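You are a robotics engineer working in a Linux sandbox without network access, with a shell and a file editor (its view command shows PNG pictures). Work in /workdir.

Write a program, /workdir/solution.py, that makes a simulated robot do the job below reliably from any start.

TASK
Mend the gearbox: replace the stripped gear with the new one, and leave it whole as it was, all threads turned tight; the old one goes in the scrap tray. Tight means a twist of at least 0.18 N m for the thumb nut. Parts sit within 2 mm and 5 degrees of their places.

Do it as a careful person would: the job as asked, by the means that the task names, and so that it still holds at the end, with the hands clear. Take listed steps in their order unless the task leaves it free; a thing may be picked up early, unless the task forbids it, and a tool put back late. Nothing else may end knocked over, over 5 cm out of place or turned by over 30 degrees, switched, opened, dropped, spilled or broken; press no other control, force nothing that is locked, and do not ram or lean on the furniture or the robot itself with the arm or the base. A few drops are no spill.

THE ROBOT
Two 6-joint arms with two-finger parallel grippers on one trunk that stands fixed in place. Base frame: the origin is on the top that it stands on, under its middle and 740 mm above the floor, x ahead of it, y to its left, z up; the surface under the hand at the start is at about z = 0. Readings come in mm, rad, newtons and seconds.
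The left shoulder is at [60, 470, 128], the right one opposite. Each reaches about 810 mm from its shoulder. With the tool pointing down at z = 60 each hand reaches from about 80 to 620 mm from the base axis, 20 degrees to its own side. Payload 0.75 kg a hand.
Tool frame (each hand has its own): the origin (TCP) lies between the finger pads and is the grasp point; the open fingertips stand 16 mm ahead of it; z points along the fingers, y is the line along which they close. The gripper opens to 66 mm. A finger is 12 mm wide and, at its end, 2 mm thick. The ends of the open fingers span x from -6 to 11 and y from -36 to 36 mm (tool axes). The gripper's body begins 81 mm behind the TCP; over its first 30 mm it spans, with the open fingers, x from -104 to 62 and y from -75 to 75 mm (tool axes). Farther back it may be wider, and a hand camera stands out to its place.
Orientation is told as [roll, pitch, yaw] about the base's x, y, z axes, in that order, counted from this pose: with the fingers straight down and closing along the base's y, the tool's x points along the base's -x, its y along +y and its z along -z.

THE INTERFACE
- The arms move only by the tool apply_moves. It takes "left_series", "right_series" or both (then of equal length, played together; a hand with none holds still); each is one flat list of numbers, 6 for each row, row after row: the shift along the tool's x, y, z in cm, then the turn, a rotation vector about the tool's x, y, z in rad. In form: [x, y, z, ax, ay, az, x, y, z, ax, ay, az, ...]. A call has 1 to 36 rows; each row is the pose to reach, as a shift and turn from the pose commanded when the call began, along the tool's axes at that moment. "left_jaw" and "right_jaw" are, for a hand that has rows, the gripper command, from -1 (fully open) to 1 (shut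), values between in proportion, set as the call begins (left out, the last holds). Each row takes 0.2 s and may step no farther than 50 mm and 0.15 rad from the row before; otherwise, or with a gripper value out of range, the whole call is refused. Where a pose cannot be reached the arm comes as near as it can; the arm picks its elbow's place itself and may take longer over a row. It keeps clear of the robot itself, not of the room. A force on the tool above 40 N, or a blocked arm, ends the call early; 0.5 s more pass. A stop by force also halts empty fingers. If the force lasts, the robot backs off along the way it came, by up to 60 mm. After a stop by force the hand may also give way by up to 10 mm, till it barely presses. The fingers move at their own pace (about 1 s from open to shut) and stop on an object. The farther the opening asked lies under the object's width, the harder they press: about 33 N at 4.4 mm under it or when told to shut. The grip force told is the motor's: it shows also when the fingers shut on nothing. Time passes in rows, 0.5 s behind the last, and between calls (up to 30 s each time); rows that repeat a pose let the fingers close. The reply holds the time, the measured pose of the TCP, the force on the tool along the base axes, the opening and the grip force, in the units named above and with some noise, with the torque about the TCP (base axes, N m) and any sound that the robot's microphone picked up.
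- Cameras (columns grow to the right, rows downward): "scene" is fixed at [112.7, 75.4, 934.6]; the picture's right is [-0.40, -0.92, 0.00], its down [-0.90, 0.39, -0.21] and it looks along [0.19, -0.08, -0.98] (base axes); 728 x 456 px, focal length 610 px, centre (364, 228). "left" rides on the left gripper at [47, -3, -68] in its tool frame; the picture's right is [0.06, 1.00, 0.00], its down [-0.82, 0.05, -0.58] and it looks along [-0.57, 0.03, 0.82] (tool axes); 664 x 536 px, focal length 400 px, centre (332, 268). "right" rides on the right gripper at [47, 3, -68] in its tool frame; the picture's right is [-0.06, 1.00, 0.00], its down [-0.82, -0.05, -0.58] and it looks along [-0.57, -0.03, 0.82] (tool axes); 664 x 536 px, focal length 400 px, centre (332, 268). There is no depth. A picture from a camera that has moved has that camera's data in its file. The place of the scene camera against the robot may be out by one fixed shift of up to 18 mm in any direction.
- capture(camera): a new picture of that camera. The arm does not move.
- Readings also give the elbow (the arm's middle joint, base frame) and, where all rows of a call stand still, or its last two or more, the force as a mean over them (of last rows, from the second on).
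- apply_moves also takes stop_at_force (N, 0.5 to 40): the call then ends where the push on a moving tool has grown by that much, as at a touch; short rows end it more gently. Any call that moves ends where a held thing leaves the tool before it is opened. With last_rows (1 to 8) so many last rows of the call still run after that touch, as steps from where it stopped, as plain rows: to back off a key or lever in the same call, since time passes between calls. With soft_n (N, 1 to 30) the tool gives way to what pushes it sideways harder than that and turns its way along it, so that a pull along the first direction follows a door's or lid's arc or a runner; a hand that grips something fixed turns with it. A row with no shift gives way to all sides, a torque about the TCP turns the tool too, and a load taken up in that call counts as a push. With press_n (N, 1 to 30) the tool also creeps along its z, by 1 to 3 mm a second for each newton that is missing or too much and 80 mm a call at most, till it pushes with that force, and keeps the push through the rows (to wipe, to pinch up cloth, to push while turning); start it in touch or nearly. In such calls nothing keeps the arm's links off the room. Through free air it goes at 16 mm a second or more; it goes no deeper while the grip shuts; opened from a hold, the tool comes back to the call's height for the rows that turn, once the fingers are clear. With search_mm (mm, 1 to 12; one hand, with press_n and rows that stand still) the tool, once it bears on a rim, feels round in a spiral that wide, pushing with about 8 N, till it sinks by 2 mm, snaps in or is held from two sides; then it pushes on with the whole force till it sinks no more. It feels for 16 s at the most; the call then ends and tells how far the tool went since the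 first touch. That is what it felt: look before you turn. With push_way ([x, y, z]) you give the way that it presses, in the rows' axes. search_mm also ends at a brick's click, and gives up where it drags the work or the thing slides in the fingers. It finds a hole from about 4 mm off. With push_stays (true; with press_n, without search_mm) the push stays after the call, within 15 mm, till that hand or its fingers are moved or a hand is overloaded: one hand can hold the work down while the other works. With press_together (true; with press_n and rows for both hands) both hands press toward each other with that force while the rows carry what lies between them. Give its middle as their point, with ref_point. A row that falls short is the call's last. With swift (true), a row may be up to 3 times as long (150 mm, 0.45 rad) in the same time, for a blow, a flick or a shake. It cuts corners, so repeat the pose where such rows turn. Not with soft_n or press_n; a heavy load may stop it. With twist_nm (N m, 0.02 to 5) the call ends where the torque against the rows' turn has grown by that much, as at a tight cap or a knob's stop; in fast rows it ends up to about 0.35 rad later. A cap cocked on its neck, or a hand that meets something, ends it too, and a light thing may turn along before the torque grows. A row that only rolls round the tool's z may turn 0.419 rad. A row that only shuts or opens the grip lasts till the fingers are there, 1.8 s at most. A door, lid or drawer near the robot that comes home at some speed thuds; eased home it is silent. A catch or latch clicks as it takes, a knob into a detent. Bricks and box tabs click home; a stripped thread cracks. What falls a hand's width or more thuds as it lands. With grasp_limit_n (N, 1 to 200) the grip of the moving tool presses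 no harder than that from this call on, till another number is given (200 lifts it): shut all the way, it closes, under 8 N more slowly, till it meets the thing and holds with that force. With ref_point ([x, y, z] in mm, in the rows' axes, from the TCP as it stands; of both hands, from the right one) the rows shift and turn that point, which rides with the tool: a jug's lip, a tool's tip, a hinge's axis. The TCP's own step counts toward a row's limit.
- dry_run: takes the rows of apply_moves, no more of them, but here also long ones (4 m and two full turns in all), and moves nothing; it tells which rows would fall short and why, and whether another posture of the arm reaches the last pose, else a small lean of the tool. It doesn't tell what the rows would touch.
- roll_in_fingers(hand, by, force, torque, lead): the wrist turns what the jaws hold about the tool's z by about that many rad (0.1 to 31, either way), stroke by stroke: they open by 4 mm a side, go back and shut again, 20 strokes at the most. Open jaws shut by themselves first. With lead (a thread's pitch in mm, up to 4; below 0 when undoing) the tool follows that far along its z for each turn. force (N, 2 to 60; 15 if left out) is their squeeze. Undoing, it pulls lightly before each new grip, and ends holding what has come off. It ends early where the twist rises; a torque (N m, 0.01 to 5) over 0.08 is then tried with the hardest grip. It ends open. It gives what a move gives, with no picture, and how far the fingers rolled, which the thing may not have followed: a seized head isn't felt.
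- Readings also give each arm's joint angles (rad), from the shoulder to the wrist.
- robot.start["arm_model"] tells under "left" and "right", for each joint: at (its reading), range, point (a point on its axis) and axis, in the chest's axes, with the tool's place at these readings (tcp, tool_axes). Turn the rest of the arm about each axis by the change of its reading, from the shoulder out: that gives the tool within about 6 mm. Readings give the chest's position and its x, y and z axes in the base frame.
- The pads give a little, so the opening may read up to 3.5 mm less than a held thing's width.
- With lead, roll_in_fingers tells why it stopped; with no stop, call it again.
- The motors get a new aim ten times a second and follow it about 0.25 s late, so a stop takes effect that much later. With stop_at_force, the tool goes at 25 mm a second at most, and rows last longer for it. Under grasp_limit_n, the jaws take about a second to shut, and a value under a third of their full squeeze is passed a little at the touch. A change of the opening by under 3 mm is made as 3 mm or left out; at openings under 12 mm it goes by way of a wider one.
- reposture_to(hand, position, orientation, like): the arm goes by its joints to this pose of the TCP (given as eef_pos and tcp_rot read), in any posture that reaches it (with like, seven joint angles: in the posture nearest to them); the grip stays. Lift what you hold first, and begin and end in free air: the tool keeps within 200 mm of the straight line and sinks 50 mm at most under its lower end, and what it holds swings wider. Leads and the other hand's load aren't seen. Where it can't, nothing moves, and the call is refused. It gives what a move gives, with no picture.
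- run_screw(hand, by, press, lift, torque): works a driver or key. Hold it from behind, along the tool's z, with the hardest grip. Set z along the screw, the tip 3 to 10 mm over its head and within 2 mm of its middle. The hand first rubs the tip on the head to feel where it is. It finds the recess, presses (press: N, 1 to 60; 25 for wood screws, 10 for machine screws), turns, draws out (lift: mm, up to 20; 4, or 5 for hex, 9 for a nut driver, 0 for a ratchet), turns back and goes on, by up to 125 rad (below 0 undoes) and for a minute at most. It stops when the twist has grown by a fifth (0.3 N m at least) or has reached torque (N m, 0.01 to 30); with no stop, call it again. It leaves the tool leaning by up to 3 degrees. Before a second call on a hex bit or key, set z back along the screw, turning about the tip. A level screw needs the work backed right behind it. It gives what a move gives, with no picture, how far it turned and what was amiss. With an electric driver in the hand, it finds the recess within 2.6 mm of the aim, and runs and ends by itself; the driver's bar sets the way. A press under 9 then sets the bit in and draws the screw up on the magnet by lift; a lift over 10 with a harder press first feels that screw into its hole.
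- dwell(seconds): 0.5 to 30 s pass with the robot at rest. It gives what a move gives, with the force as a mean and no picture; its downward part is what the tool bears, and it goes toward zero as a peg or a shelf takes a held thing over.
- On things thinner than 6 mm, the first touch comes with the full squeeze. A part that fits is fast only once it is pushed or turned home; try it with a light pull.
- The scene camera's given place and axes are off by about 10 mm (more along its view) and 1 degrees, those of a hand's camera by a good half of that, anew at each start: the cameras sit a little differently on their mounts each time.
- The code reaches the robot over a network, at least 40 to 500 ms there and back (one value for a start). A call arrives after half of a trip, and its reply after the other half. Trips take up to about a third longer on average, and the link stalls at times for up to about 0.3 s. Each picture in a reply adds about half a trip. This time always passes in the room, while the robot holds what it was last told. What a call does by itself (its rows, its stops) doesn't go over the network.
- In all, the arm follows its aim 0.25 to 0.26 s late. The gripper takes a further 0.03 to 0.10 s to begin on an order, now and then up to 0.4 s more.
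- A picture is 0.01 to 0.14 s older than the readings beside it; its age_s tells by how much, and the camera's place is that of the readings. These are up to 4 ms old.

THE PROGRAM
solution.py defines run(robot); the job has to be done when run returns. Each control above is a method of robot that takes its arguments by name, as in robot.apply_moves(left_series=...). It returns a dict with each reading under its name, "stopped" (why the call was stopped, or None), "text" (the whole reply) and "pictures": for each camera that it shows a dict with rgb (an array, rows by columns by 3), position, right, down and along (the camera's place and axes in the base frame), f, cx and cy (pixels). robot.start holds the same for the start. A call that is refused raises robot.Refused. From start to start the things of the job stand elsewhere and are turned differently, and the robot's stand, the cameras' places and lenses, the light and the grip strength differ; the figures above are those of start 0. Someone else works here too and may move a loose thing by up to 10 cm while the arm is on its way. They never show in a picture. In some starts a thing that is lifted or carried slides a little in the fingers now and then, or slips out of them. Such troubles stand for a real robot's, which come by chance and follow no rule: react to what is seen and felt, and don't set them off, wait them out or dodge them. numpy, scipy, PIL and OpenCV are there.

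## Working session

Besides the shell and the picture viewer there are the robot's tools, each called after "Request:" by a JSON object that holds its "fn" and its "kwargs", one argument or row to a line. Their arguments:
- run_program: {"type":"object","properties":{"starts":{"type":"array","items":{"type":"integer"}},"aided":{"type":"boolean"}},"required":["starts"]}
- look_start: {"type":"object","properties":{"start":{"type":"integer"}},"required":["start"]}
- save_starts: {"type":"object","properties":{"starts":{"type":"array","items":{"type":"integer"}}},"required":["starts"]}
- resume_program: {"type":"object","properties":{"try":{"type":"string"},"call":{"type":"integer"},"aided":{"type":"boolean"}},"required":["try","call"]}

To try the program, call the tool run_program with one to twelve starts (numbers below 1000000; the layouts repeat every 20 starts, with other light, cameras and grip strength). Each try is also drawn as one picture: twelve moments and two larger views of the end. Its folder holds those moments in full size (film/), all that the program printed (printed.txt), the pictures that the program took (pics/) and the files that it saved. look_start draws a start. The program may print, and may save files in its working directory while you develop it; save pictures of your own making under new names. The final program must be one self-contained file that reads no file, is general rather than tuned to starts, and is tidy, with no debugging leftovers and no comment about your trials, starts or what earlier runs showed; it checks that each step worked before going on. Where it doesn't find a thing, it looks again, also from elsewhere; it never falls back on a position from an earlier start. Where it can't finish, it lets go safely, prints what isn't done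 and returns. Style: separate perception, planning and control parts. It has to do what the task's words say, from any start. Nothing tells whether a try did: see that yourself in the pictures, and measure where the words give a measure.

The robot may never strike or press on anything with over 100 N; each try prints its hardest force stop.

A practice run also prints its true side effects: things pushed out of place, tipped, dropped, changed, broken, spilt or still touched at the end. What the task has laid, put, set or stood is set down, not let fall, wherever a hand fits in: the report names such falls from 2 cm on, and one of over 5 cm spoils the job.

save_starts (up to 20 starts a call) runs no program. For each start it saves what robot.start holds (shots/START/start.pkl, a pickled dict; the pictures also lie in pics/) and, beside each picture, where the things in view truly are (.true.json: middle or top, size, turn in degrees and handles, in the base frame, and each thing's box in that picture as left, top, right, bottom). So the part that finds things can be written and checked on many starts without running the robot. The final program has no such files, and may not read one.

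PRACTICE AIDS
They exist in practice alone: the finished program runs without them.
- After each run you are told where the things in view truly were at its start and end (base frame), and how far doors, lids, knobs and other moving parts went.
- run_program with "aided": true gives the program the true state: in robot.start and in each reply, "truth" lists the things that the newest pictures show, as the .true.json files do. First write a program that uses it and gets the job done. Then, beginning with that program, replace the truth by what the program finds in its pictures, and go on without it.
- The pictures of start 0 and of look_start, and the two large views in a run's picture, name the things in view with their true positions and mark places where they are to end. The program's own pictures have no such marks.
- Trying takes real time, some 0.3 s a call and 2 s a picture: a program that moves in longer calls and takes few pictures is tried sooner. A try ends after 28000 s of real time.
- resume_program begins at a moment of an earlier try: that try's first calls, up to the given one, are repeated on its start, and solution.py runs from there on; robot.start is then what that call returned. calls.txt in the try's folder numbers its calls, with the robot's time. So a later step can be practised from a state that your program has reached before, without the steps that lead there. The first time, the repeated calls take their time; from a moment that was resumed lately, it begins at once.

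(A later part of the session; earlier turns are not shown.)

Request:
{"fn": "run_program", "kwargs": {
  "starts": [219,239,206,209,202,201,204,208,213,218],
  "aided": true
}}

```text
start 219: the program ran to its end; ended at 1572 s after 859 calls; force stops 0; side effects: none; picture: runs/038_start219/film.png
truly, at the start (base frame, mm): gearbox housing middle [379.0, 74.0, 58.0], turned -91.0 degrees; new gear middle [304.0, 260.0, 27.0], turned -88.0 degrees; blue gear middle [363.0, 85.0, 65.0], turned -91.0 degrees; red gear middle [362.0, 46.0, 73.0], turned -91.0 degrees; bridge bar middle [363.0, 85.0, 89.0], turned -91.0 degrees; thumb nut middle [366.0, 179.0, 100.0], turned -91.0 degrees; thumb nut middle [361.0, -9.0, 100.0], turned -91.0 degrees; stripped gear middle [364.0, 124.0, 57.0], turned -91.0 degrees; scrap top [381.0, -196.0, 14.0], turned -88.0 degrees; scrap tray middle [381.0, -196.0, 23.0], turned -88.0 degrees; repair board middle [371.0, 72.0, 9.0], turned -88.0 degrees; gearbox leaflet middle [646.0, 91.0, 133.0], turned -89.0 degrees; duster middle [425.0, -421.0, 16.0], its own corners [[347.0, -471.0, 1.0], [319.0, -394.0, 10.0], [513.0, -411.0, 1.0], [427.0, -510.0, 4.0]], 30% lying open
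truly, at the end (base frame, mm): gearbox housing middle [379.0, 70.0, 58.0], turned -90.0 degrees; new gear middle [363.0, 119.0, 57.0], turned -133.0 degrees; blue gear middle [363.0, 80.0, 65.0], turned -84.0 degrees; red gear middle [363.0, 41.0, 73.0], turned -93.0 degrees; bridge bar middle [363.0, 79.0, 89.0], turned -90.0 degrees; thumb nut middle [363.0, 174.0, 100.0], turned 175.0 degrees; thumb nut middle [363.0, -14.0, 100.0], turned -120.0 degrees; stripped gear middle [381.0, -195.0, 24.0], turned -107.0 degrees; scrap top [381.0, -196.0, 14.0], turned -88.0 degrees; duster middle [425.0, -421.0, 16.0], its own corners [[347.0, -471.0, 1.0], [319.0, -394.0, 10.0], [513.0, -411.0, 1.0], [427.0, -510.0, 4.0]], 30% lying open; scrap tray middle [381.0, -196.0, 23.0], turned -88.0 degrees; orange club t-shirt middle [400.0, 613.0, 39.0], its own corners (two of the hem, then the upper outer ends) [[404.0, 694.0, 6.0], [423.0, 618.0, 5.0], [301.0, 597.0, 5.0], [473.0, 674.0, 7.0]], the middle of its top edge [347.0, 521.0, 6.0], 17% lying open; laundry tub middle [390.0, 622.0, 45.0], turned -180.0 degrees; repair board middle [371.0, 71.0, 9.0], turned -88.0 degrees
Setback: the part slipped out of the fingers.
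Setback: the part slipped out of the fingers.
real 1512 s

start 239: the program ran to its end; ended at 1623 s after 950 calls; force stops 0; side effects: none; picture: runs/038_start239/film.png
truly, at the start (base frame, mm): gearbox housing middle [379.0, 74.0, 58.0], turned -91.0 degrees; new gear middle [304.0, 260.0, 27.0], turned -88.0 degrees; blue gear middle [363.0, 85.0, 65.0], turned -91.0 degrees; red gear middle [362.0, 46.0, 73.0], turned -91.0 degrees; bridge bar middle [363.0, 85.0, 89.0], turned -91.0 degrees; thumb nut middle [366.0, 179.0, 100.0], turned -91.0 degrees; thumb nut middle [361.0, -9.0, 100.0], turned -91.0 degrees; stripped gear middle [364.0, 124.0, 57.0], turned -91.0 degrees; scrap top [381.0, -196.0, 14.0], turned -88.0 degrees; scrap tray middle [381.0, -196.0, 23.0], turned -88.0 degrees; repair board middle [371.0, 72.0, 9.0], turned -88.0 degrees; gearbox leaflet middle [646.0, 91.0, 133.0], turned -89.0 degrees; duster middle [425.0, -421.0, 16.0], its own corners [[347.0, -471.0, 1.0], [319.0, -394.0, 10.0], [513.0, -411.0, 1.0], [427.0, -510.0, 4.0]], 30% lying open
truly, at the end (base frame, mm): gearbox housing middle [379.0, 73.0, 58.0], turned -91.0 degrees; new gear middle [364.0, 122.0, 57.0], turned -179.0 degrees; blue gear middle [363.0, 83.0, 65.0], turned -94.0 degrees; red gear middle [362.0, 44.0, 73.0], turned -95.0 degrees; bridge bar middle [363.0, 82.0, 89.0], turned -91.0 degrees; thumb nut middle [365.0, 177.0, 100.0], turned 173.0 degrees; thumb nut middle [361.0, -11.0, 100.0], turned -121.0 degrees; stripped gear middle [380.0, -196.0, 24.0], turned -93.0 degrees; scrap top [381.0, -196.0, 14.0], turned -88.0 degrees; duster middle [425.0, -421.0, 16.0], its own corners [[347.0, -471.0, 1.0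], [319.0, -394.0, 10.0], [513.0, -411.0, 1.0], [427.0, -510.0, 4.0]], 30% lying open; scrap tray middle [381.0, -196.0, 23.0], turned -88.0 degrees; orange club t-shirt middle [400.0, 613.0, 39.0], its own corners (two of the hem, then the upper outer ends) [[404.0, 694.0, 6.0], [423.0, 618.0, 5.0], [301.0, 597.0, 5.0], [473.0, 674.0, 7.0]], the middle of its top edge [347.0, 521.0, 6.0], 17% lying open; laundry tub middle [390.0, 622.0, 45.0], turned -180.0 degrees; repair board middle [371.0, 71.0, 9.0], turned -88.0 degrees
Setback: the part slipped out of the fingers.
Setback: the part slipped out of the fingers.
Setback: the part slipped out of the fingers.
real 1556 s

start 206: the program ran to its end; ended at 2112 s after 1052 calls; force stops 0; side effects: none; picture: runs/038_start206/film.png
truly, at the start (base frame, mm): gearbox housing middle [349.0, 84.0, 58.0], turned -86.0 degrees; new gear middle [285.0, 346.0, 20.0], turned 165.0 degrees; blue gear middle [331.0, 94.0, 65.0], turned -86.0 degrees; red gear middle [334.0, 55.0, 73.0], turned -86.0 degrees; bridge bar middle [332.0, 93.0, 89.0], turned -86.0 degrees; thumb nut middle [326.0, 187.0, 100.0], turned -86.0 degrees; thumb nut middle [337.0, 0.0, 100.0], turned -86.0 degrees; stripped gear middle [329.0, 132.0, 57.0], turned -86.0 degrees; scrap top [312.0, -187.0, 14.0], turned -91.0 degrees; scrap tray middle [312.0, -187.0, 23.0], turned -91.0 degrees; repair board middle [319.0, 81.0, 9.0], turned -91.0 degrees; gearbox leaflet middle [594.0, 133.0, 133.0], turned -94.0 degrees; duster middle [375.0, -421.0, 16.0], its own corners [[297.0, -471.0, 1.0], [269.0, -394.0, 10.0], [463.0, -411.0, 1.0], [377.0, -510.0, 4.0]], 30% lying open
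truly, at the end (base frame, mm): gearbox housing middle [349.0, 84.0, 58.0], turned -86.0 degrees; new gear middle [330.0, 131.0, 57.0], turned 101.0 degrees; blue gear middle [332.0, 93.0, 65.0], turned -85.0 degrees; red gear middle [334.0, 54.0, 73.0], turned -94.0 degrees; bridge bar middle [332.0, 92.0, 89.0], turned -86.0 degrees; thumb nut middle [326.0, 187.0, 100.0], turned 176.0 degrees; thumb nut middle [338.0, -1.0, 100.0], turned -116.0 degrees; stripped gear middle [313.0, -186.0, 24.0], turned -92.0 degrees; scrap top [312.0, -187.0, 14.0], turned -91.0 degrees; duster middle [375.0, -421.0, 16.0], its own corners [[297.0, -471.0, 1.0], [269.0, -394.0, 10.0], [463.0, -411.0, 1.0], [377.0, -510.0, 4.0]], 30% lying open; scrap tray middle [312.0, -187.0, 23.0], turned -91.0 degrees; orange club t-shirt middle [350.0, 613.0, 39.0], its own corners (two of the hem, then the upper outer ends) [[354.0, 694.0, 6.0], [373.0, 618.0, 5.0], [251.0, 597.0, 5.0], [423.0, 674.0, 7.0]], the middle of its top edge [297.0, 521.0, 6.0], 17% lying open; laundry tub middle [340.0, 622.0, 45.0], turned -180.0 degrees; repair board middle [319.0, 80.0, 9.0], turned -91.0 degrees
Setback: the bar is caught.
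Setback: the part slipped out of the fingers.
Setback: the part slipped out of the fingers.
Setback: the part slipped out of the fingers.
real 1864 s

start 209: the program ran to its end; ended at 1493 s after 897 calls; force stops 0; side effects: none; picture: runs/038_start209/film.png
truly, at the start (base frame, mm): gearbox housing middle [324.0, -116.0, 58.0], turned -115.0 degrees; new gear middle [286.0, 163.0, 20.0], turned 17.0 degrees; blue gear middle [313.0, -100.0, 65.0], turned -115.0 degrees; red gear middle [297.0, -136.0, 73.0], turned -115.0 degrees; bridge bar middle [313.0, -100.0, 89.0], turned -115.0 degrees; thumb nut middle [352.0, -15.0, 100.0], turned -115.0 degrees; thumb nut middle [274.0, -186.0, 100.0], turned -115.0 degrees; stripped gear middle [329.0, -65.0, 57.0], turned -115.0 degrees; scrap top [329.0, -344.0, 14.0], turned -89.0 degrees; orange club t-shirt middle [350.0, 463.0, 39.0], its own corners (two of the hem, then the upper outer ends) [[354.0, 544.0, 6.0], [373.0, 468.0, 5.0], [251.0, 447.0, 5.0], [423.0, 524.0, 7.0]], the middle of its top edge [297.0, 371.0, 6.0], 17% lying open; laundry tub middle [340.0, 472.0, 45.0], turned -180.0 degrees; scrap tray middle [329.0, -344.0, 23.0], turned -89.0 degrees; duster middle [375.0, -571.0, 16.0], its own corners [[297.0, -621.0, 1.0], [269.0, -544.0, 10.0], [463.0, -561.0, 1.0], [377.0, -660.0, 4.0]], 30% lying open
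truly, at the end (base frame, mm): gearbox housing middle [316.0, -128.0, 58.0], turned -115.0 degrees; new gear middle [322.0, -76.0, 57.0], turned -10.0 degrees; blue gear middle [305.0, -111.0, 65.0], turned -117.0 degrees; red gear middle [289.0, -147.0, 73.0], turned -68.0 degrees; bridge bar middle [305.0, -111.0, 89.0], turned -115.0 degrees; thumb nut middle [345.0, -26.0, 100.0], turned -150.0 degrees; thumb nut middle [265.0, -197.0, 100.0], turned 146.0 degrees; stripped gear middle [331.0, -344.0, 24.0], turned -161.0 degrees; scrap top [329.0, -344.0, 14.0], turned -89.0 degrees; orange club t-shirt middle [350.0, 463.0, 39.0], its own corners (two of the hem, then the upper outer ends) [[354.0, 544.0, 6.0], [373.0, 468.0, 5.0], [251.0, 447.0, 5.0], [423.0, 524.0, 7.0]], the middle of its top edge [297.0, 371.0, 6.0], 17% lying open; scrap tray middle [329.0, -344.0, 23.0], turned -89.0 degrees; laundry tub middle [340.0, 472.0, 45.0], turned -180.0 degrees; duster middle [375.0, -571.0, 16.0], its own corners [[297.0, -621.0, 1.0], [269.0, -544.0, 10.0], [463.0, -561.0, 1.0], [377.0, -660.0, 4.0]], 30% lying open; repair board middle [325.0, -77.0, 9.0], turned -89.0 degrees
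Setback: the part slipped out of the fingers.
Setback: the part slipped out of the fingers.
Setback: the part slipped out of the fingers.
real 1465 s

start 202: the program ran to its end; ended at 1627 s after 852 calls; force stops 0; side effects: none; picture: runs/038_start202/film.png
truly, at the start (base frame, mm): gearbox housing middle [324.0, 82.0, 58.0], turned -96.0 degrees; new gear middle [309.0, 336.0, 20.0], turned 76.0 degrees; blue gear middle [309.0, 94.0, 65.0], turned -96.0 degrees; red gear middle [305.0, 55.0, 73.0], turned -96.0 degrees; bridge bar middle [309.0, 94.0, 89.0], turned -96.0 degrees; thumb nut middle [319.0, 187.0, 100.0], turned -96.0 degrees; thumb nut middle [299.0, 0.0, 100.0], turned -96.0 degrees; stripped gear middle [313.0, 132.0, 57.0], turned -96.0 degrees; scrap top [325.0, -168.0, 14.0], turned -90.0 degrees; scrap tray middle [325.0, -168.0, 23.0], turned -90.0 degrees; repair board middle [325.0, 100.0, 9.0], turned -90.0 degrees; gearbox leaflet middle [589.0, 150.0, 133.0], turned -89.0 degrees; duster middle [375.0, -421.0, 16.0], its own corners [[297.0, -471.0, 1.0], [269.0, -394.0, 10.0], [463.0, -411.0, 1.0], [377.0, -510.0, 4.0]], 30% lying open; orange club t-shirt middle [350.0, 613.0, 39.0], its own corners (two of the hem, then the upper outer ends) [[354.0, 694.0, 6.0], [373.0, 618.0, 5.0], [251.0, 597.0, 5.0], [423.0, 674.0, 7.0]], the middle of its top edge [297.0, 521.0, 6.0], 17% lying open; laundry tub middle [340.0, 622.0, 45.0], turned -180.0 degrees
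truly, at the end (base frame, mm): gearbox housing middle [324.0, 82.0, 57.0], turned -96.0 degrees; new gear middle [313.0, 132.0, 57.0], turned 2.0 degrees; blue gear middle [309.0, 93.0, 65.0], turned -99.0 degrees; red gear middle [305.0, 55.0, 73.0], turned -90.0 degrees; bridge bar middle [309.0, 94.0, 89.0], turned -96.0 degrees; thumb nut middle [319.0, 187.0, 100.0], turned 169.0 degrees; thumb nut middle [299.0, 0.0, 100.0], turned 175.0 degrees; stripped gear middle [326.0, -168.0, 24.0], turned -117.0 degrees; scrap top [325.0, -168.0, 14.0], turned -90.0 degrees; duster middle [375.0, -421.0, 16.0], its own corners [[297.0, -471.0, 1.0], [269.0, -394.0, 10.0], [463.0, -411.0, 1.0], [377.0, -510.0, 4.0]], 30% lying open; scrap tray middle [325.0, -168.0, 23.0], turned -90.0 degrees; orange club t-shirt middle [350.0, 613.0, 39.0], its own corners (two of the hem, then the upper outer ends) [[354.0, 694.0, 6.0], [373.0, 618.0, 5.0], [251.0, 597.0, 5.0], [423.0, 674.0, 7.0]], the middle of its top edge [297.0, 521.0, 6.0], 17% lying open; laundry tub middle [340.0, 622.0, 45.0], turned -180.0 degrees; repair board middle [325.0, 100.0, 9.0], turned -90.0 degrees; gearbox leaflet middle [589.0, 150.0, 133.0], turned -89.0 degrees
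Setback: the part slipped out of the fingers.
Setback: the part slipped out of the fingers.
Setback: the part slipped out of the fingers.
Setback: the fingers did not get round the right nut.
real 1427 s

start 201: the program ran to its end; ended at 1546 s after 932 calls; force stops 0; side effects: none; picture: runs/038_start201/film.png
truly, at the start (base frame, mm): gearbox housing middle [319.0, 55.0, 58.0], turned -81.0 degrees; new gear middle [339.0, 263.0, 20.0], turned -61.0 degrees; blue gear middle [301.0, 63.0, 65.0], turned -81.0 degrees; red gear middle [307.0, 24.0, 73.0], turned -81.0 degrees; bridge bar middle [301.0, 63.0, 89.0], turned -81.0 degrees; thumb nut middle [285.0, 155.0, 100.0], turned -81.0 degrees; thumb nut middle [316.0, -30.0, 100.0], turned -81.0 degrees; stripped gear middle [294.0, 101.0, 57.0], turned -81.0 degrees; scrap top [368.0, -200.0, 14.0], turned -88.0 degrees; scrap tray middle [368.0, -200.0, 23.0], turned -88.0 degrees; repair board middle [360.0, 68.0, 9.0], turned -88.0 degrees; gearbox leaflet middle [647.0, 22.0, 133.0], turned -83.0 degrees; duster middle [425.0, -471.0, 16.0], its own corners [[347.0, -521.0, 1.0], [319.0, -444.0, 10.0], [513.0, -461.0, 1.0], [427.0, -560.0, 4.0]], 30% lying open; orange club t-shirt middle [400.0, 563.0, 39.0], its own corners (two of the hem, then the upper outer ends) [[404.0, 644.0, 6.0], [423.0, 568.0, 5.0], [301.0, 547.0, 5.0], [473.0, 624.0, 7.0]], the middle of its top edge [347.0, 471.0, 6.0], 17% lying open
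truly, at the end (base frame, mm): gearbox housing middle [320.0, 56.0, 58.0], turned -82.0 degrees; new gear middle [297.0, 101.0, 57.0], turned -98.0 degrees; blue gear middle [303.0, 63.0, 65.0], turned -107.0 degrees; red gear middle [308.0, 24.0, 73.0], turned -80.0 degrees; bridge bar middle [302.0, 63.0, 89.0], turned -82.0 degrees; thumb nut middle [289.0, 156.0, 100.0], turned 94.0 degrees; thumb nut middle [316.0, -30.0, 100.0], turned -88.0 degrees; stripped gear middle [370.0, -200.0, 24.0], turned -128.0 degrees; scrap top [368.0, -200.0, 14.0], turned -88.0 degrees; duster middle [425.0, -471.0, 16.0], its own corners [[347.0, -521.0, 1.0], [319.0, -444.0, 10.0], [513.0, -461.0, 1.0], [427.0, -560.0, 4.0]], 30% lying open; scrap tray middle [368.0, -200.0, 23.0], turned -88.0 degrees; orange club t-shirt middle [400.0, 563.0, 39.0], its own corners (two of the hem, then the upper outer ends) [[404.0, 644.0, 6.0], [423.0, 568.0, 5.0], [301.0, 547.0, 5.0], [473.0, 624.0, 7.0]], the middle of its top edge [347.0, 471.0, 6.0], 17% lying open; laundry tub middle [390.0, 572.0, 45.0], turned -180.0 degrees; repair board middle [360.0, 68.0, 9.0], turned -88.0 degrees
Setback: the part slipped out of the fingers.
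Setback: the part slipped out of the fingers.
Setback: the part slipped out of the fingers.
Setback: the part slipped out of the fingers.
Setback: the part slipped out of the fingers.
real 1462 s

start 204: the program ran to its end; ended at 1788 s after 950 calls; force stops 0; side effects: none; picture: runs/038_start204/film.png
truly, at the start (base frame, mm): gearbox housing middle [381.0, -17.0, 58.0], turned -102.0 degrees; new gear middle [353.0, 188.0, 24.0], turned 133.0 degrees; blue gear middle [367.0, -4.0, 65.0], turned -102.0 degrees; red gear middle [359.0, -42.0, 73.0], turned -102.0 degrees; bridge bar middle [367.0, -4.0, 89.0], turned -102.0 degrees; thumb nut middle [386.0, 88.0, 100.0], turned -102.0 degrees; thumb nut middle [348.0, -96.0, 100.0], turned -102.0 degrees; stripped gear middle [375.0, 34.0, 57.0], turned -102.0 degrees; scrap top [385.0, -257.0, 14.0], turned -89.0 degrees; repair board middle [380.0, 11.0, 9.0], turned -89.0 degrees; scrap tray middle [385.0, -257.0, 23.0], turned -89.0 degrees; gearbox leaflet middle [656.0, 24.0, 133.0], turned -90.0 degrees; duster middle [425.0, -521.0, 16.0], its own corners [[347.0, -571.0, 1.0], [319.0, -494.0, 10.0], [513.0, -511.0, 1.0], [427.0, -610.0, 4.0]], 30% lying open
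truly, at the end (base frame, mm): gearbox housing middle [381.0, -17.0, 58.0], turned -102.0 degrees; new gear middle [376.0, 34.0, 57.0], turned 12.0 degrees; blue gear middle [367.0, -4.0, 65.0], turned -106.0 degrees; red gear middle [359.0, -42.0, 73.0], turned -105.0 degrees; bridge bar middle [368.0, -3.0, 89.0], turned -102.0 degrees; thumb nut middle [387.0, 88.0, 100.0], turned 148.0 degrees; thumb nut middle [348.0, -96.0, 100.0], turned 96.0 degrees; stripped gear middle [389.0, -257.0, 24.0], turned -138.0 degrees; scrap top [385.0, -257.0, 14.0], turned -89.0 degrees; orange club t-shirt middle [400.0, 513.0, 39.0], its own corners (two of the hem, then the upper outer ends) [[404.0, 594.0, 6.0], [423.0, 518.0, 5.0], [301.0, 497.0, 5.0], [473.0, 574.0, 7.0]], the middle of its top edge [347.0, 421.0, 6.0], 17% lying open; scrap tray middle [385.0, -257.0, 23.0], turned -89.0 degrees; laundry tub middle [390.0, 522.0, 45.0], turned -180.0 degrees; duster middle [425.0, -521.0, 16.0], its own corners [[347.0, -571.0, 1.0], [319.0, -494.0, 10.0], [513.0, -511.0, 1.0], [427.0, -610.0, 4.0]], 30% lying open
Setback: the part slipped out of the fingers.
Setback: the part slipped out of the fingers.
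real 1614 s

start 208: the program ran to its end; ended at 1655 s after 906 calls; force stops 0; side effects: none; picture: runs/038_start208/film.png
truly, at the start (base frame, mm): gearbox housing middle [403.0, 30.0, 58.0], turned -83.0 degrees; new gear middle [326.0, 272.0, 24.0], turned -166.0 degrees; blue gear middle [385.0, 38.0, 65.0], turned -83.0 degrees; red gear middle [390.0, 0.0, 73.0], turned -83.0 degrees; bridge bar middle [385.0, 38.0, 89.0], turned -83.0 degrees; thumb nut middle [374.0, 132.0, 100.0], turned -83.0 degrees; thumb nut middle [397.0, -55.0, 100.0], turned -83.0 degrees; stripped gear middle [381.0, 77.0, 57.0], turned -83.0 degrees; scrap top [374.0, -221.0, 14.0], turned -91.0 degrees; repair board middle [379.0, 47.0, 9.0], turned -91.0 degrees; scrap tray middle [374.0, -221.0, 23.0], turned -91.0 degrees; gearbox leaflet middle [640.0, 49.0, 133.0], turned -89.0 degrees
truly, at the end (base frame, mm): gearbox housing middle [403.0, 31.0, 58.0], turned -83.0 degrees; new gear middle [381.0, 77.0, 57.0], turned 134.0 degrees; blue gear middle [386.0, 38.0, 65.0], turned -86.0 degrees; red gear middle [391.0, -1.0, 73.0], turned -86.0 degrees; bridge bar middle [386.0, 38.0, 89.0], turned -83.0 degrees; thumb nut middle [374.0, 132.0, 100.0], turned 172.0 degrees; thumb nut middle [397.0, -55.0, 100.0], turned -108.0 degrees; stripped gear middle [376.0, -221.0, 24.0], turned -88.0 degrees; duster middle [425.0, -471.0, 16.0], its own corners [[347.0, -521.0, 1.0], [319.0, -444.0, 10.0], [513.0, -461.0, 1.0], [427.0, -560.0, 4.0]], 30% lying open; scrap tray middle [375.0, -221.0, 23.0], turned -91.0 degrees; laundry tub middle [390.0, 572.0, 45.0], turned -180.0 degrees; repair board middle [380.0, 47.0, 9.0], turned -91.0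 degrees
Setback: the part slipped out of the fingers.
Setback: the fingers did not get round the right nut.
Setback: the part slipped out of the fingers.
real 1504 s

start 213: the program ran to its end; ended at 1528 s after 893 calls; force stops 0; side effects: none; picture: runs/038_start213/film.png
truly, at the start (base frame, mm): gearbox housing middle [303.0, 25.0, 58.0], turned -91.0 degrees; new gear middle [284.0, 361.0, 20.0], turned 14.0 degrees; blue gear middle [286.0, 35.0, 65.0], turned -91.0 degrees; red gear middle [286.0, -4.0, 73.0], turned -91.0 degrees; bridge bar middle [286.0, 35.0, 89.0], turned -91.0 degrees; thumb nut middle [287.0, 129.0, 100.0], turned -91.0 degrees; thumb nut middle [285.0, -59.0, 100.0], turned -91.0 degrees; stripped gear middle [287.0, 74.0, 57.0], turned -91.0 degrees; scrap top [331.0, -174.0, 14.0], turned -87.0 degrees; repair board middle [316.0, 94.0, 9.0], turned -87.0 degrees; scrap tray middle [331.0, -174.0, 23.0], turned -87.0 degrees; gearbox leaflet middle [606.0, 87.0, 133.0], turned -93.0 degrees; duster middle [374.0, -421.0, 16.0], its own corners [[296.0, -471.0, 1.0], [269.0, -395.0, 10.0], [463.0, -411.0, 1.0], [377.0, -510.0, 4.0]], 30% lying open
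truly, at the end (base frame, mm): gearbox housing middle [303.0, 24.0, 58.0], turned -91.0 degrees; new gear middle [287.0, 73.0, 57.0], turned -54.0 degrees; blue gear middle [286.0, 35.0, 65.0], turned -94.0 degrees; red gear middle [286.0, -5.0, 73.0], turned -107.0 degrees; bridge bar middle [286.0, 34.0, 89.0], turned -91.0 degrees; thumb nut middle [288.0, 128.0, 100.0], turned 174.0 degrees; thumb nut middle [285.0, -60.0, 100.0], turned -120.0 degrees; stripped gear middle [332.0, -174.0, 24.0], turned -129.0 degrees; scrap top [331.0, -174.0, 14.0], turned -87.0 degrees; duster middle [374.0, -421.0, 16.0], its own corners [[296.0, -471.0, 1.0], [269.0, -395.0, 10.0], [463.0, -411.0, 1.0], [377.0, -510.0, 4.0]], 30% lying open; scrap tray middle [331.0, -174.0, 23.0], turned -87.0 degrees; orange club t-shirt middle [350.0, 613.0, 39.0], its own corners (two of the hem, then the upper outer ends) [[355.0, 694.0, 6.0], [373.0, 618.0, 5.0], [252.0, 597.0, 5.0], [423.0, 674.0, 7.0]], the middle of its top edge [298.0, 521.0, 6.0], 17% lying open; laundry tub middle [340.0, 622.0, 45.0], turned 180.0 degrees; repair board middle [317.0, 93.0, 9.0], turned -87.0 degrees
Setback: the part slipped out of the fingers.
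Setback: the part slipped out of the fingers.
real 1428 s

start 218: the program ran to its end; ended at 1422 s after 863 calls; force stops 0; side effects: none; picture: runs/038_start218/film.png
truly, at the start (base frame, mm): gearbox housing middle [320.0, -91.0, 58.0], turned -99.0 degrees; new gear middle [255.0, 206.0, 23.0], turned -28.0 degrees; blue gear middle [305.0, -78.0, 65.0], turned -99.0 degrees; red gear middle [299.0, -117.0, 73.0], turned -99.0 degrees; bridge bar middle [305.0, -78.0, 89.0], turned -99.0 degrees; thumb nut middle [320.0, 15.0, 100.0], turned -99.0 degrees; thumb nut middle [291.0, -171.0, 100.0], turned -99.0 degrees; stripped gear middle [312.0, -40.0, 57.0], turned -99.0 degrees; scrap top [332.0, -291.0, 14.0], turned -89.0 degrees; repair board middle [328.0, -23.0, 9.0], turned -89.0 degrees; scrap tray middle [332.0, -291.0, 23.0], turned -89.0 degrees; gearbox leaflet middle [602.0, -86.0, 133.0], turned -92.0 degrees
truly, at the end (base frame, mm): gearbox housing middle [320.0, -91.0, 58.0], turned -99.0 degrees; new gear middle [312.0, -40.0, 57.0], turned -82.0 degrees; blue gear middle [306.0, -78.0, 65.0], turned -102.0 degrees; red gear middle [299.0, -117.0, 73.0], turned -107.0 degrees; bridge bar middle [306.0, -79.0, 89.0], turned -99.0 degrees; thumb nut middle [321.0, 14.0, 100.0], turned -171.0 degrees; thumb nut middle [291.0, -171.0, 100.0], turned -132.0 degrees; stripped gear middle [335.0, -292.0, 24.0], turned -157.0 degrees; scrap top [333.0, -291.0, 14.0], turned -89.0 degrees; orange club t-shirt middle [350.0, 463.0, 39.0], its own corners (two of the hem, then the upper outer ends) [[354.0, 544.0, 6.0], [373.0, 468.0, 5.0], [251.0, 447.0, 5.0], [423.0, 524.0, 7.0]], the middle of its top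 edge [297.0, 371.0, 6.0], 17% lying open; laundry tub middle [340.0, 472.0, 45.0], turned -180.0 degrees; scrap tray middle [333.0, -291.0, 23.0], turned -89.0 degrees; duster middle [375.0, -571.0, 16.0], its own corners [[297.0, -621.0, 1.0], [269.0, -544.0, 10.0], [463.0, -561.0, 1.0], [377.0, -660.0, 4.0]], 30% lying open
Setback: the part slipped out of the fingers.
Setback: the bar is not where it was.
Setback: the part slipped out of the fingers.
Setback: the part slipped out of the fingers.
real 1350 s
```

```bash
cd /workdir; wc -l src/*; ls runs | tail -30
```

```text
   194 src/10_head.py
   165 src/20_shapes.py
   148 src/25_things.py
   352 src/30_fit.py
   267 src/40_bench.py
   227 src/50_control.py
   267 src/60_plan.py
   571 src/70_job.py
  2191 total
036_start168
036_start169
036_start173
036_start174
036_start175
036_start177
036_start178
036_start179
037_start180
037_start182
037_start183
037_start185
037_start187
037_start190
037_start191
037_start192
037_start195
037_start196
037_start197
037_start199
038_start201
038_start202
038_start204
038_start206
038_start208
038_start209
038_start213
038_start218
038_start219
038_start239
```

```bash
cd /workdir; for s in 219 239 206 209; do echo == $s; grep -a "choose_slide\|draw_near\|!!\|tighten\|DROP\|FOUND" runs/038_start$s/trace.txt | cut -c1-220; done
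```

```text
== 219
#31 t88 > draw_near
#31 t88   choose_slide = [-19.6 -29.    0. ]
#155 t310 > draw_near
#155 t310   choose_slide = [-19.6 -29.    0. ]
#301 t571 DROP bar from [ -0.   0. 117.]
#301 t571 !! pick_up the part slipped out of the fingers
#316 t636 FOUND bar [ 0.  0. 89.] 0 seated TRUE [  2. -11.  89.] 0
#376 t738 DROP blue gear from [ 2.  0. 61.]
#376 t738 !! pick_up the part slipped out of the fingers
#571 t1056 > draw_near
#571 t1056   choose_slide = [-19.7 -28.9   0. ]
 -2.52/0.23 -2.47/0.29 -2.42/0.37 -2.37/0.39#697 t1281   tighten left nut = 0.29
#698 t1282 > draw_near
#698 t1282   choose_slide = [-19.7 -28.9   0. ]
 -2.52/0.22 -2.47/0.29 -2.42/0.35 -2.37/0.34#845 t1542   tighten right nut = 0.28
== 239
#31 t82 > draw_near
#31 t82   choose_slide = [-19.5 -29.    0. ]
#143 t265 > draw_near
#143 t265   choose_slide = [-19.5 -29.1   0. ]
#289 t507 DROP bar from [ -61. -178.    9.]
#289 t507 !! lay_aside the part slipped out of the fingers
#305 t550 FOUND bar [ -61. -175.    5.] 4  TRUE [ -62. -186.    4.] 0
#359 t652 DROP blue gear from [ -1.   0. 117.]
#359 t652 !! pick_up the part slipped out of the fingers
#374 t690 FOUND blue gear [ 0.  0. 65.] 0 seated TRUE [  3. -10.  65.] 0
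#575 t996 > draw_near
#575 t996   choose_slide = [-19.5 -29.1   0. ]
#604 t1042 DROP left nut from [-203.   20.  102.]
#604 t1042 !! pick_up the part slipped out of the fingers
#620 t1080 FOUND left nut [-202.   19.   18.] 0  TRUE [-199.   10.   17.] 0
#641 t1124 > draw_near
#641 t1124   choose_slide = [-19.6 -29.    0. ]
 -2.52/0.25 -2.48/0.35 -2.43/0.36 -2.37/0.42#778 t1347   tighten left nut = 0.31
#779 t1348 > draw_near
#779 t1348   choose_slide = [-19.5 -29.1   0. ]
 -2.51/0.26 -2.47/0.27 -2.42/0.32 -2.37/0.40#936 t1596   tighten right nut = 0.29
== 206
#31 t94 > draw_near
#31 t94   choose_slide = [-13.1 -22.1   0. ]
#151 t329 > draw_near
#151 t329   choose_slide = [-12.9 -21.8   0. ]
#305 t626 !! pick_up the bar is caught
#321 t695 FOUND bar [ 1. -1. 99.] 9  TRUE [ 1. -2. 99.] 7
#374 t804 DROP blue gear from [  1.   1. 122.]
#374 t804 !! pick_up the part slipped out of the fingers
#389 t845 FOUND blue gear [ 0.  0. 65.] 0 seated TRUE [-0. -0. 65.] 0
#403 t877 DROP blue gear from [ -73. -192.   91.]
#403 t877 !! lay_aside the part slipped out of the fingers
#419 t919 FOUND blue gear [ -71. -191.   12.] 0  TRUE [ -73. -190.   10.] 0
#547 t1170 DROP blue gear from [ -69. -192.   92.]
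#547 t1170 !! pick_up the part slipped out of the fingers
#563 t1213 FOUND blue gear [ -71. -195.   12.] 0  TRUE [ -73. -195.   10.] 0
#697 t1465 > draw_near
#697 t1465   choose_slide = [-12.8 -21.7   0. ]
 -2.52/0.31 -2.47/0.32 -2.42/0.30 -2.36/0.25 -2.32/0.23 -2.26/0.15 -2.21/0.13 -2.17/0.31 -2.12/0.37 -2.07/0.37#878 t1789   tighten left nut = 0.29
#879 t1790 > draw_near
#879 t1790   choose_slide = [-12.8 -21.7   0. ]
 -2.53/0.28 -2.48/0.27 -2.43/0.35 -2.38/0.37 -2.33/0.39#1038 t2079   tighten right nut = 0.31
== 209
#31 t83 > draw_near
#31 t83   choose_slide = [-12.7 -20.    0. ]
#144 t269 > draw_near
#144 t269   choose_slide = None
#321 t544 DROP stripped gear from [-39.   0.  67.]
#321 t544 !! pick_up the part slipped out of the fingers
#337 t585 FOUND stripped gear [-39.   0.  57.] 0 seated TRUE [-36.   2.  57.] 0
#348 t605 DROP stripped gear from [-39.  -0.  63.]
#348 t605 !! pick_up the part slipped out of the fingers
#364 t645 FOUND stripped gear [-39.   0.  57.] 0 seated TRUE [-36.   2.  57.] 0
#510 t863 DROP red gear from [ -39. -205.  122.]
#510 t863 !! pick_up the part slipped out of the fingers
#526 t905 FOUND red gear [ -35. -211.   12.] 0  TRUE [ -37. -209.   10.] 0
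#624 t1062 > draw_near
#624 t1062   choose_slide = None
 -2.52/0.25 -2.46/0.31 -2.42/0.31 -2.37/0.39#757 t1264   tighten left nut = 0.27
#758 t1265 > draw_near
#758 t1265   choose_slide = None
 -2.52/0.22 -2.47/0.25 -2.42/0.30 -2.37/0.36 -2.33/0.38#885 t1473   tighten right nut = 0.28
```

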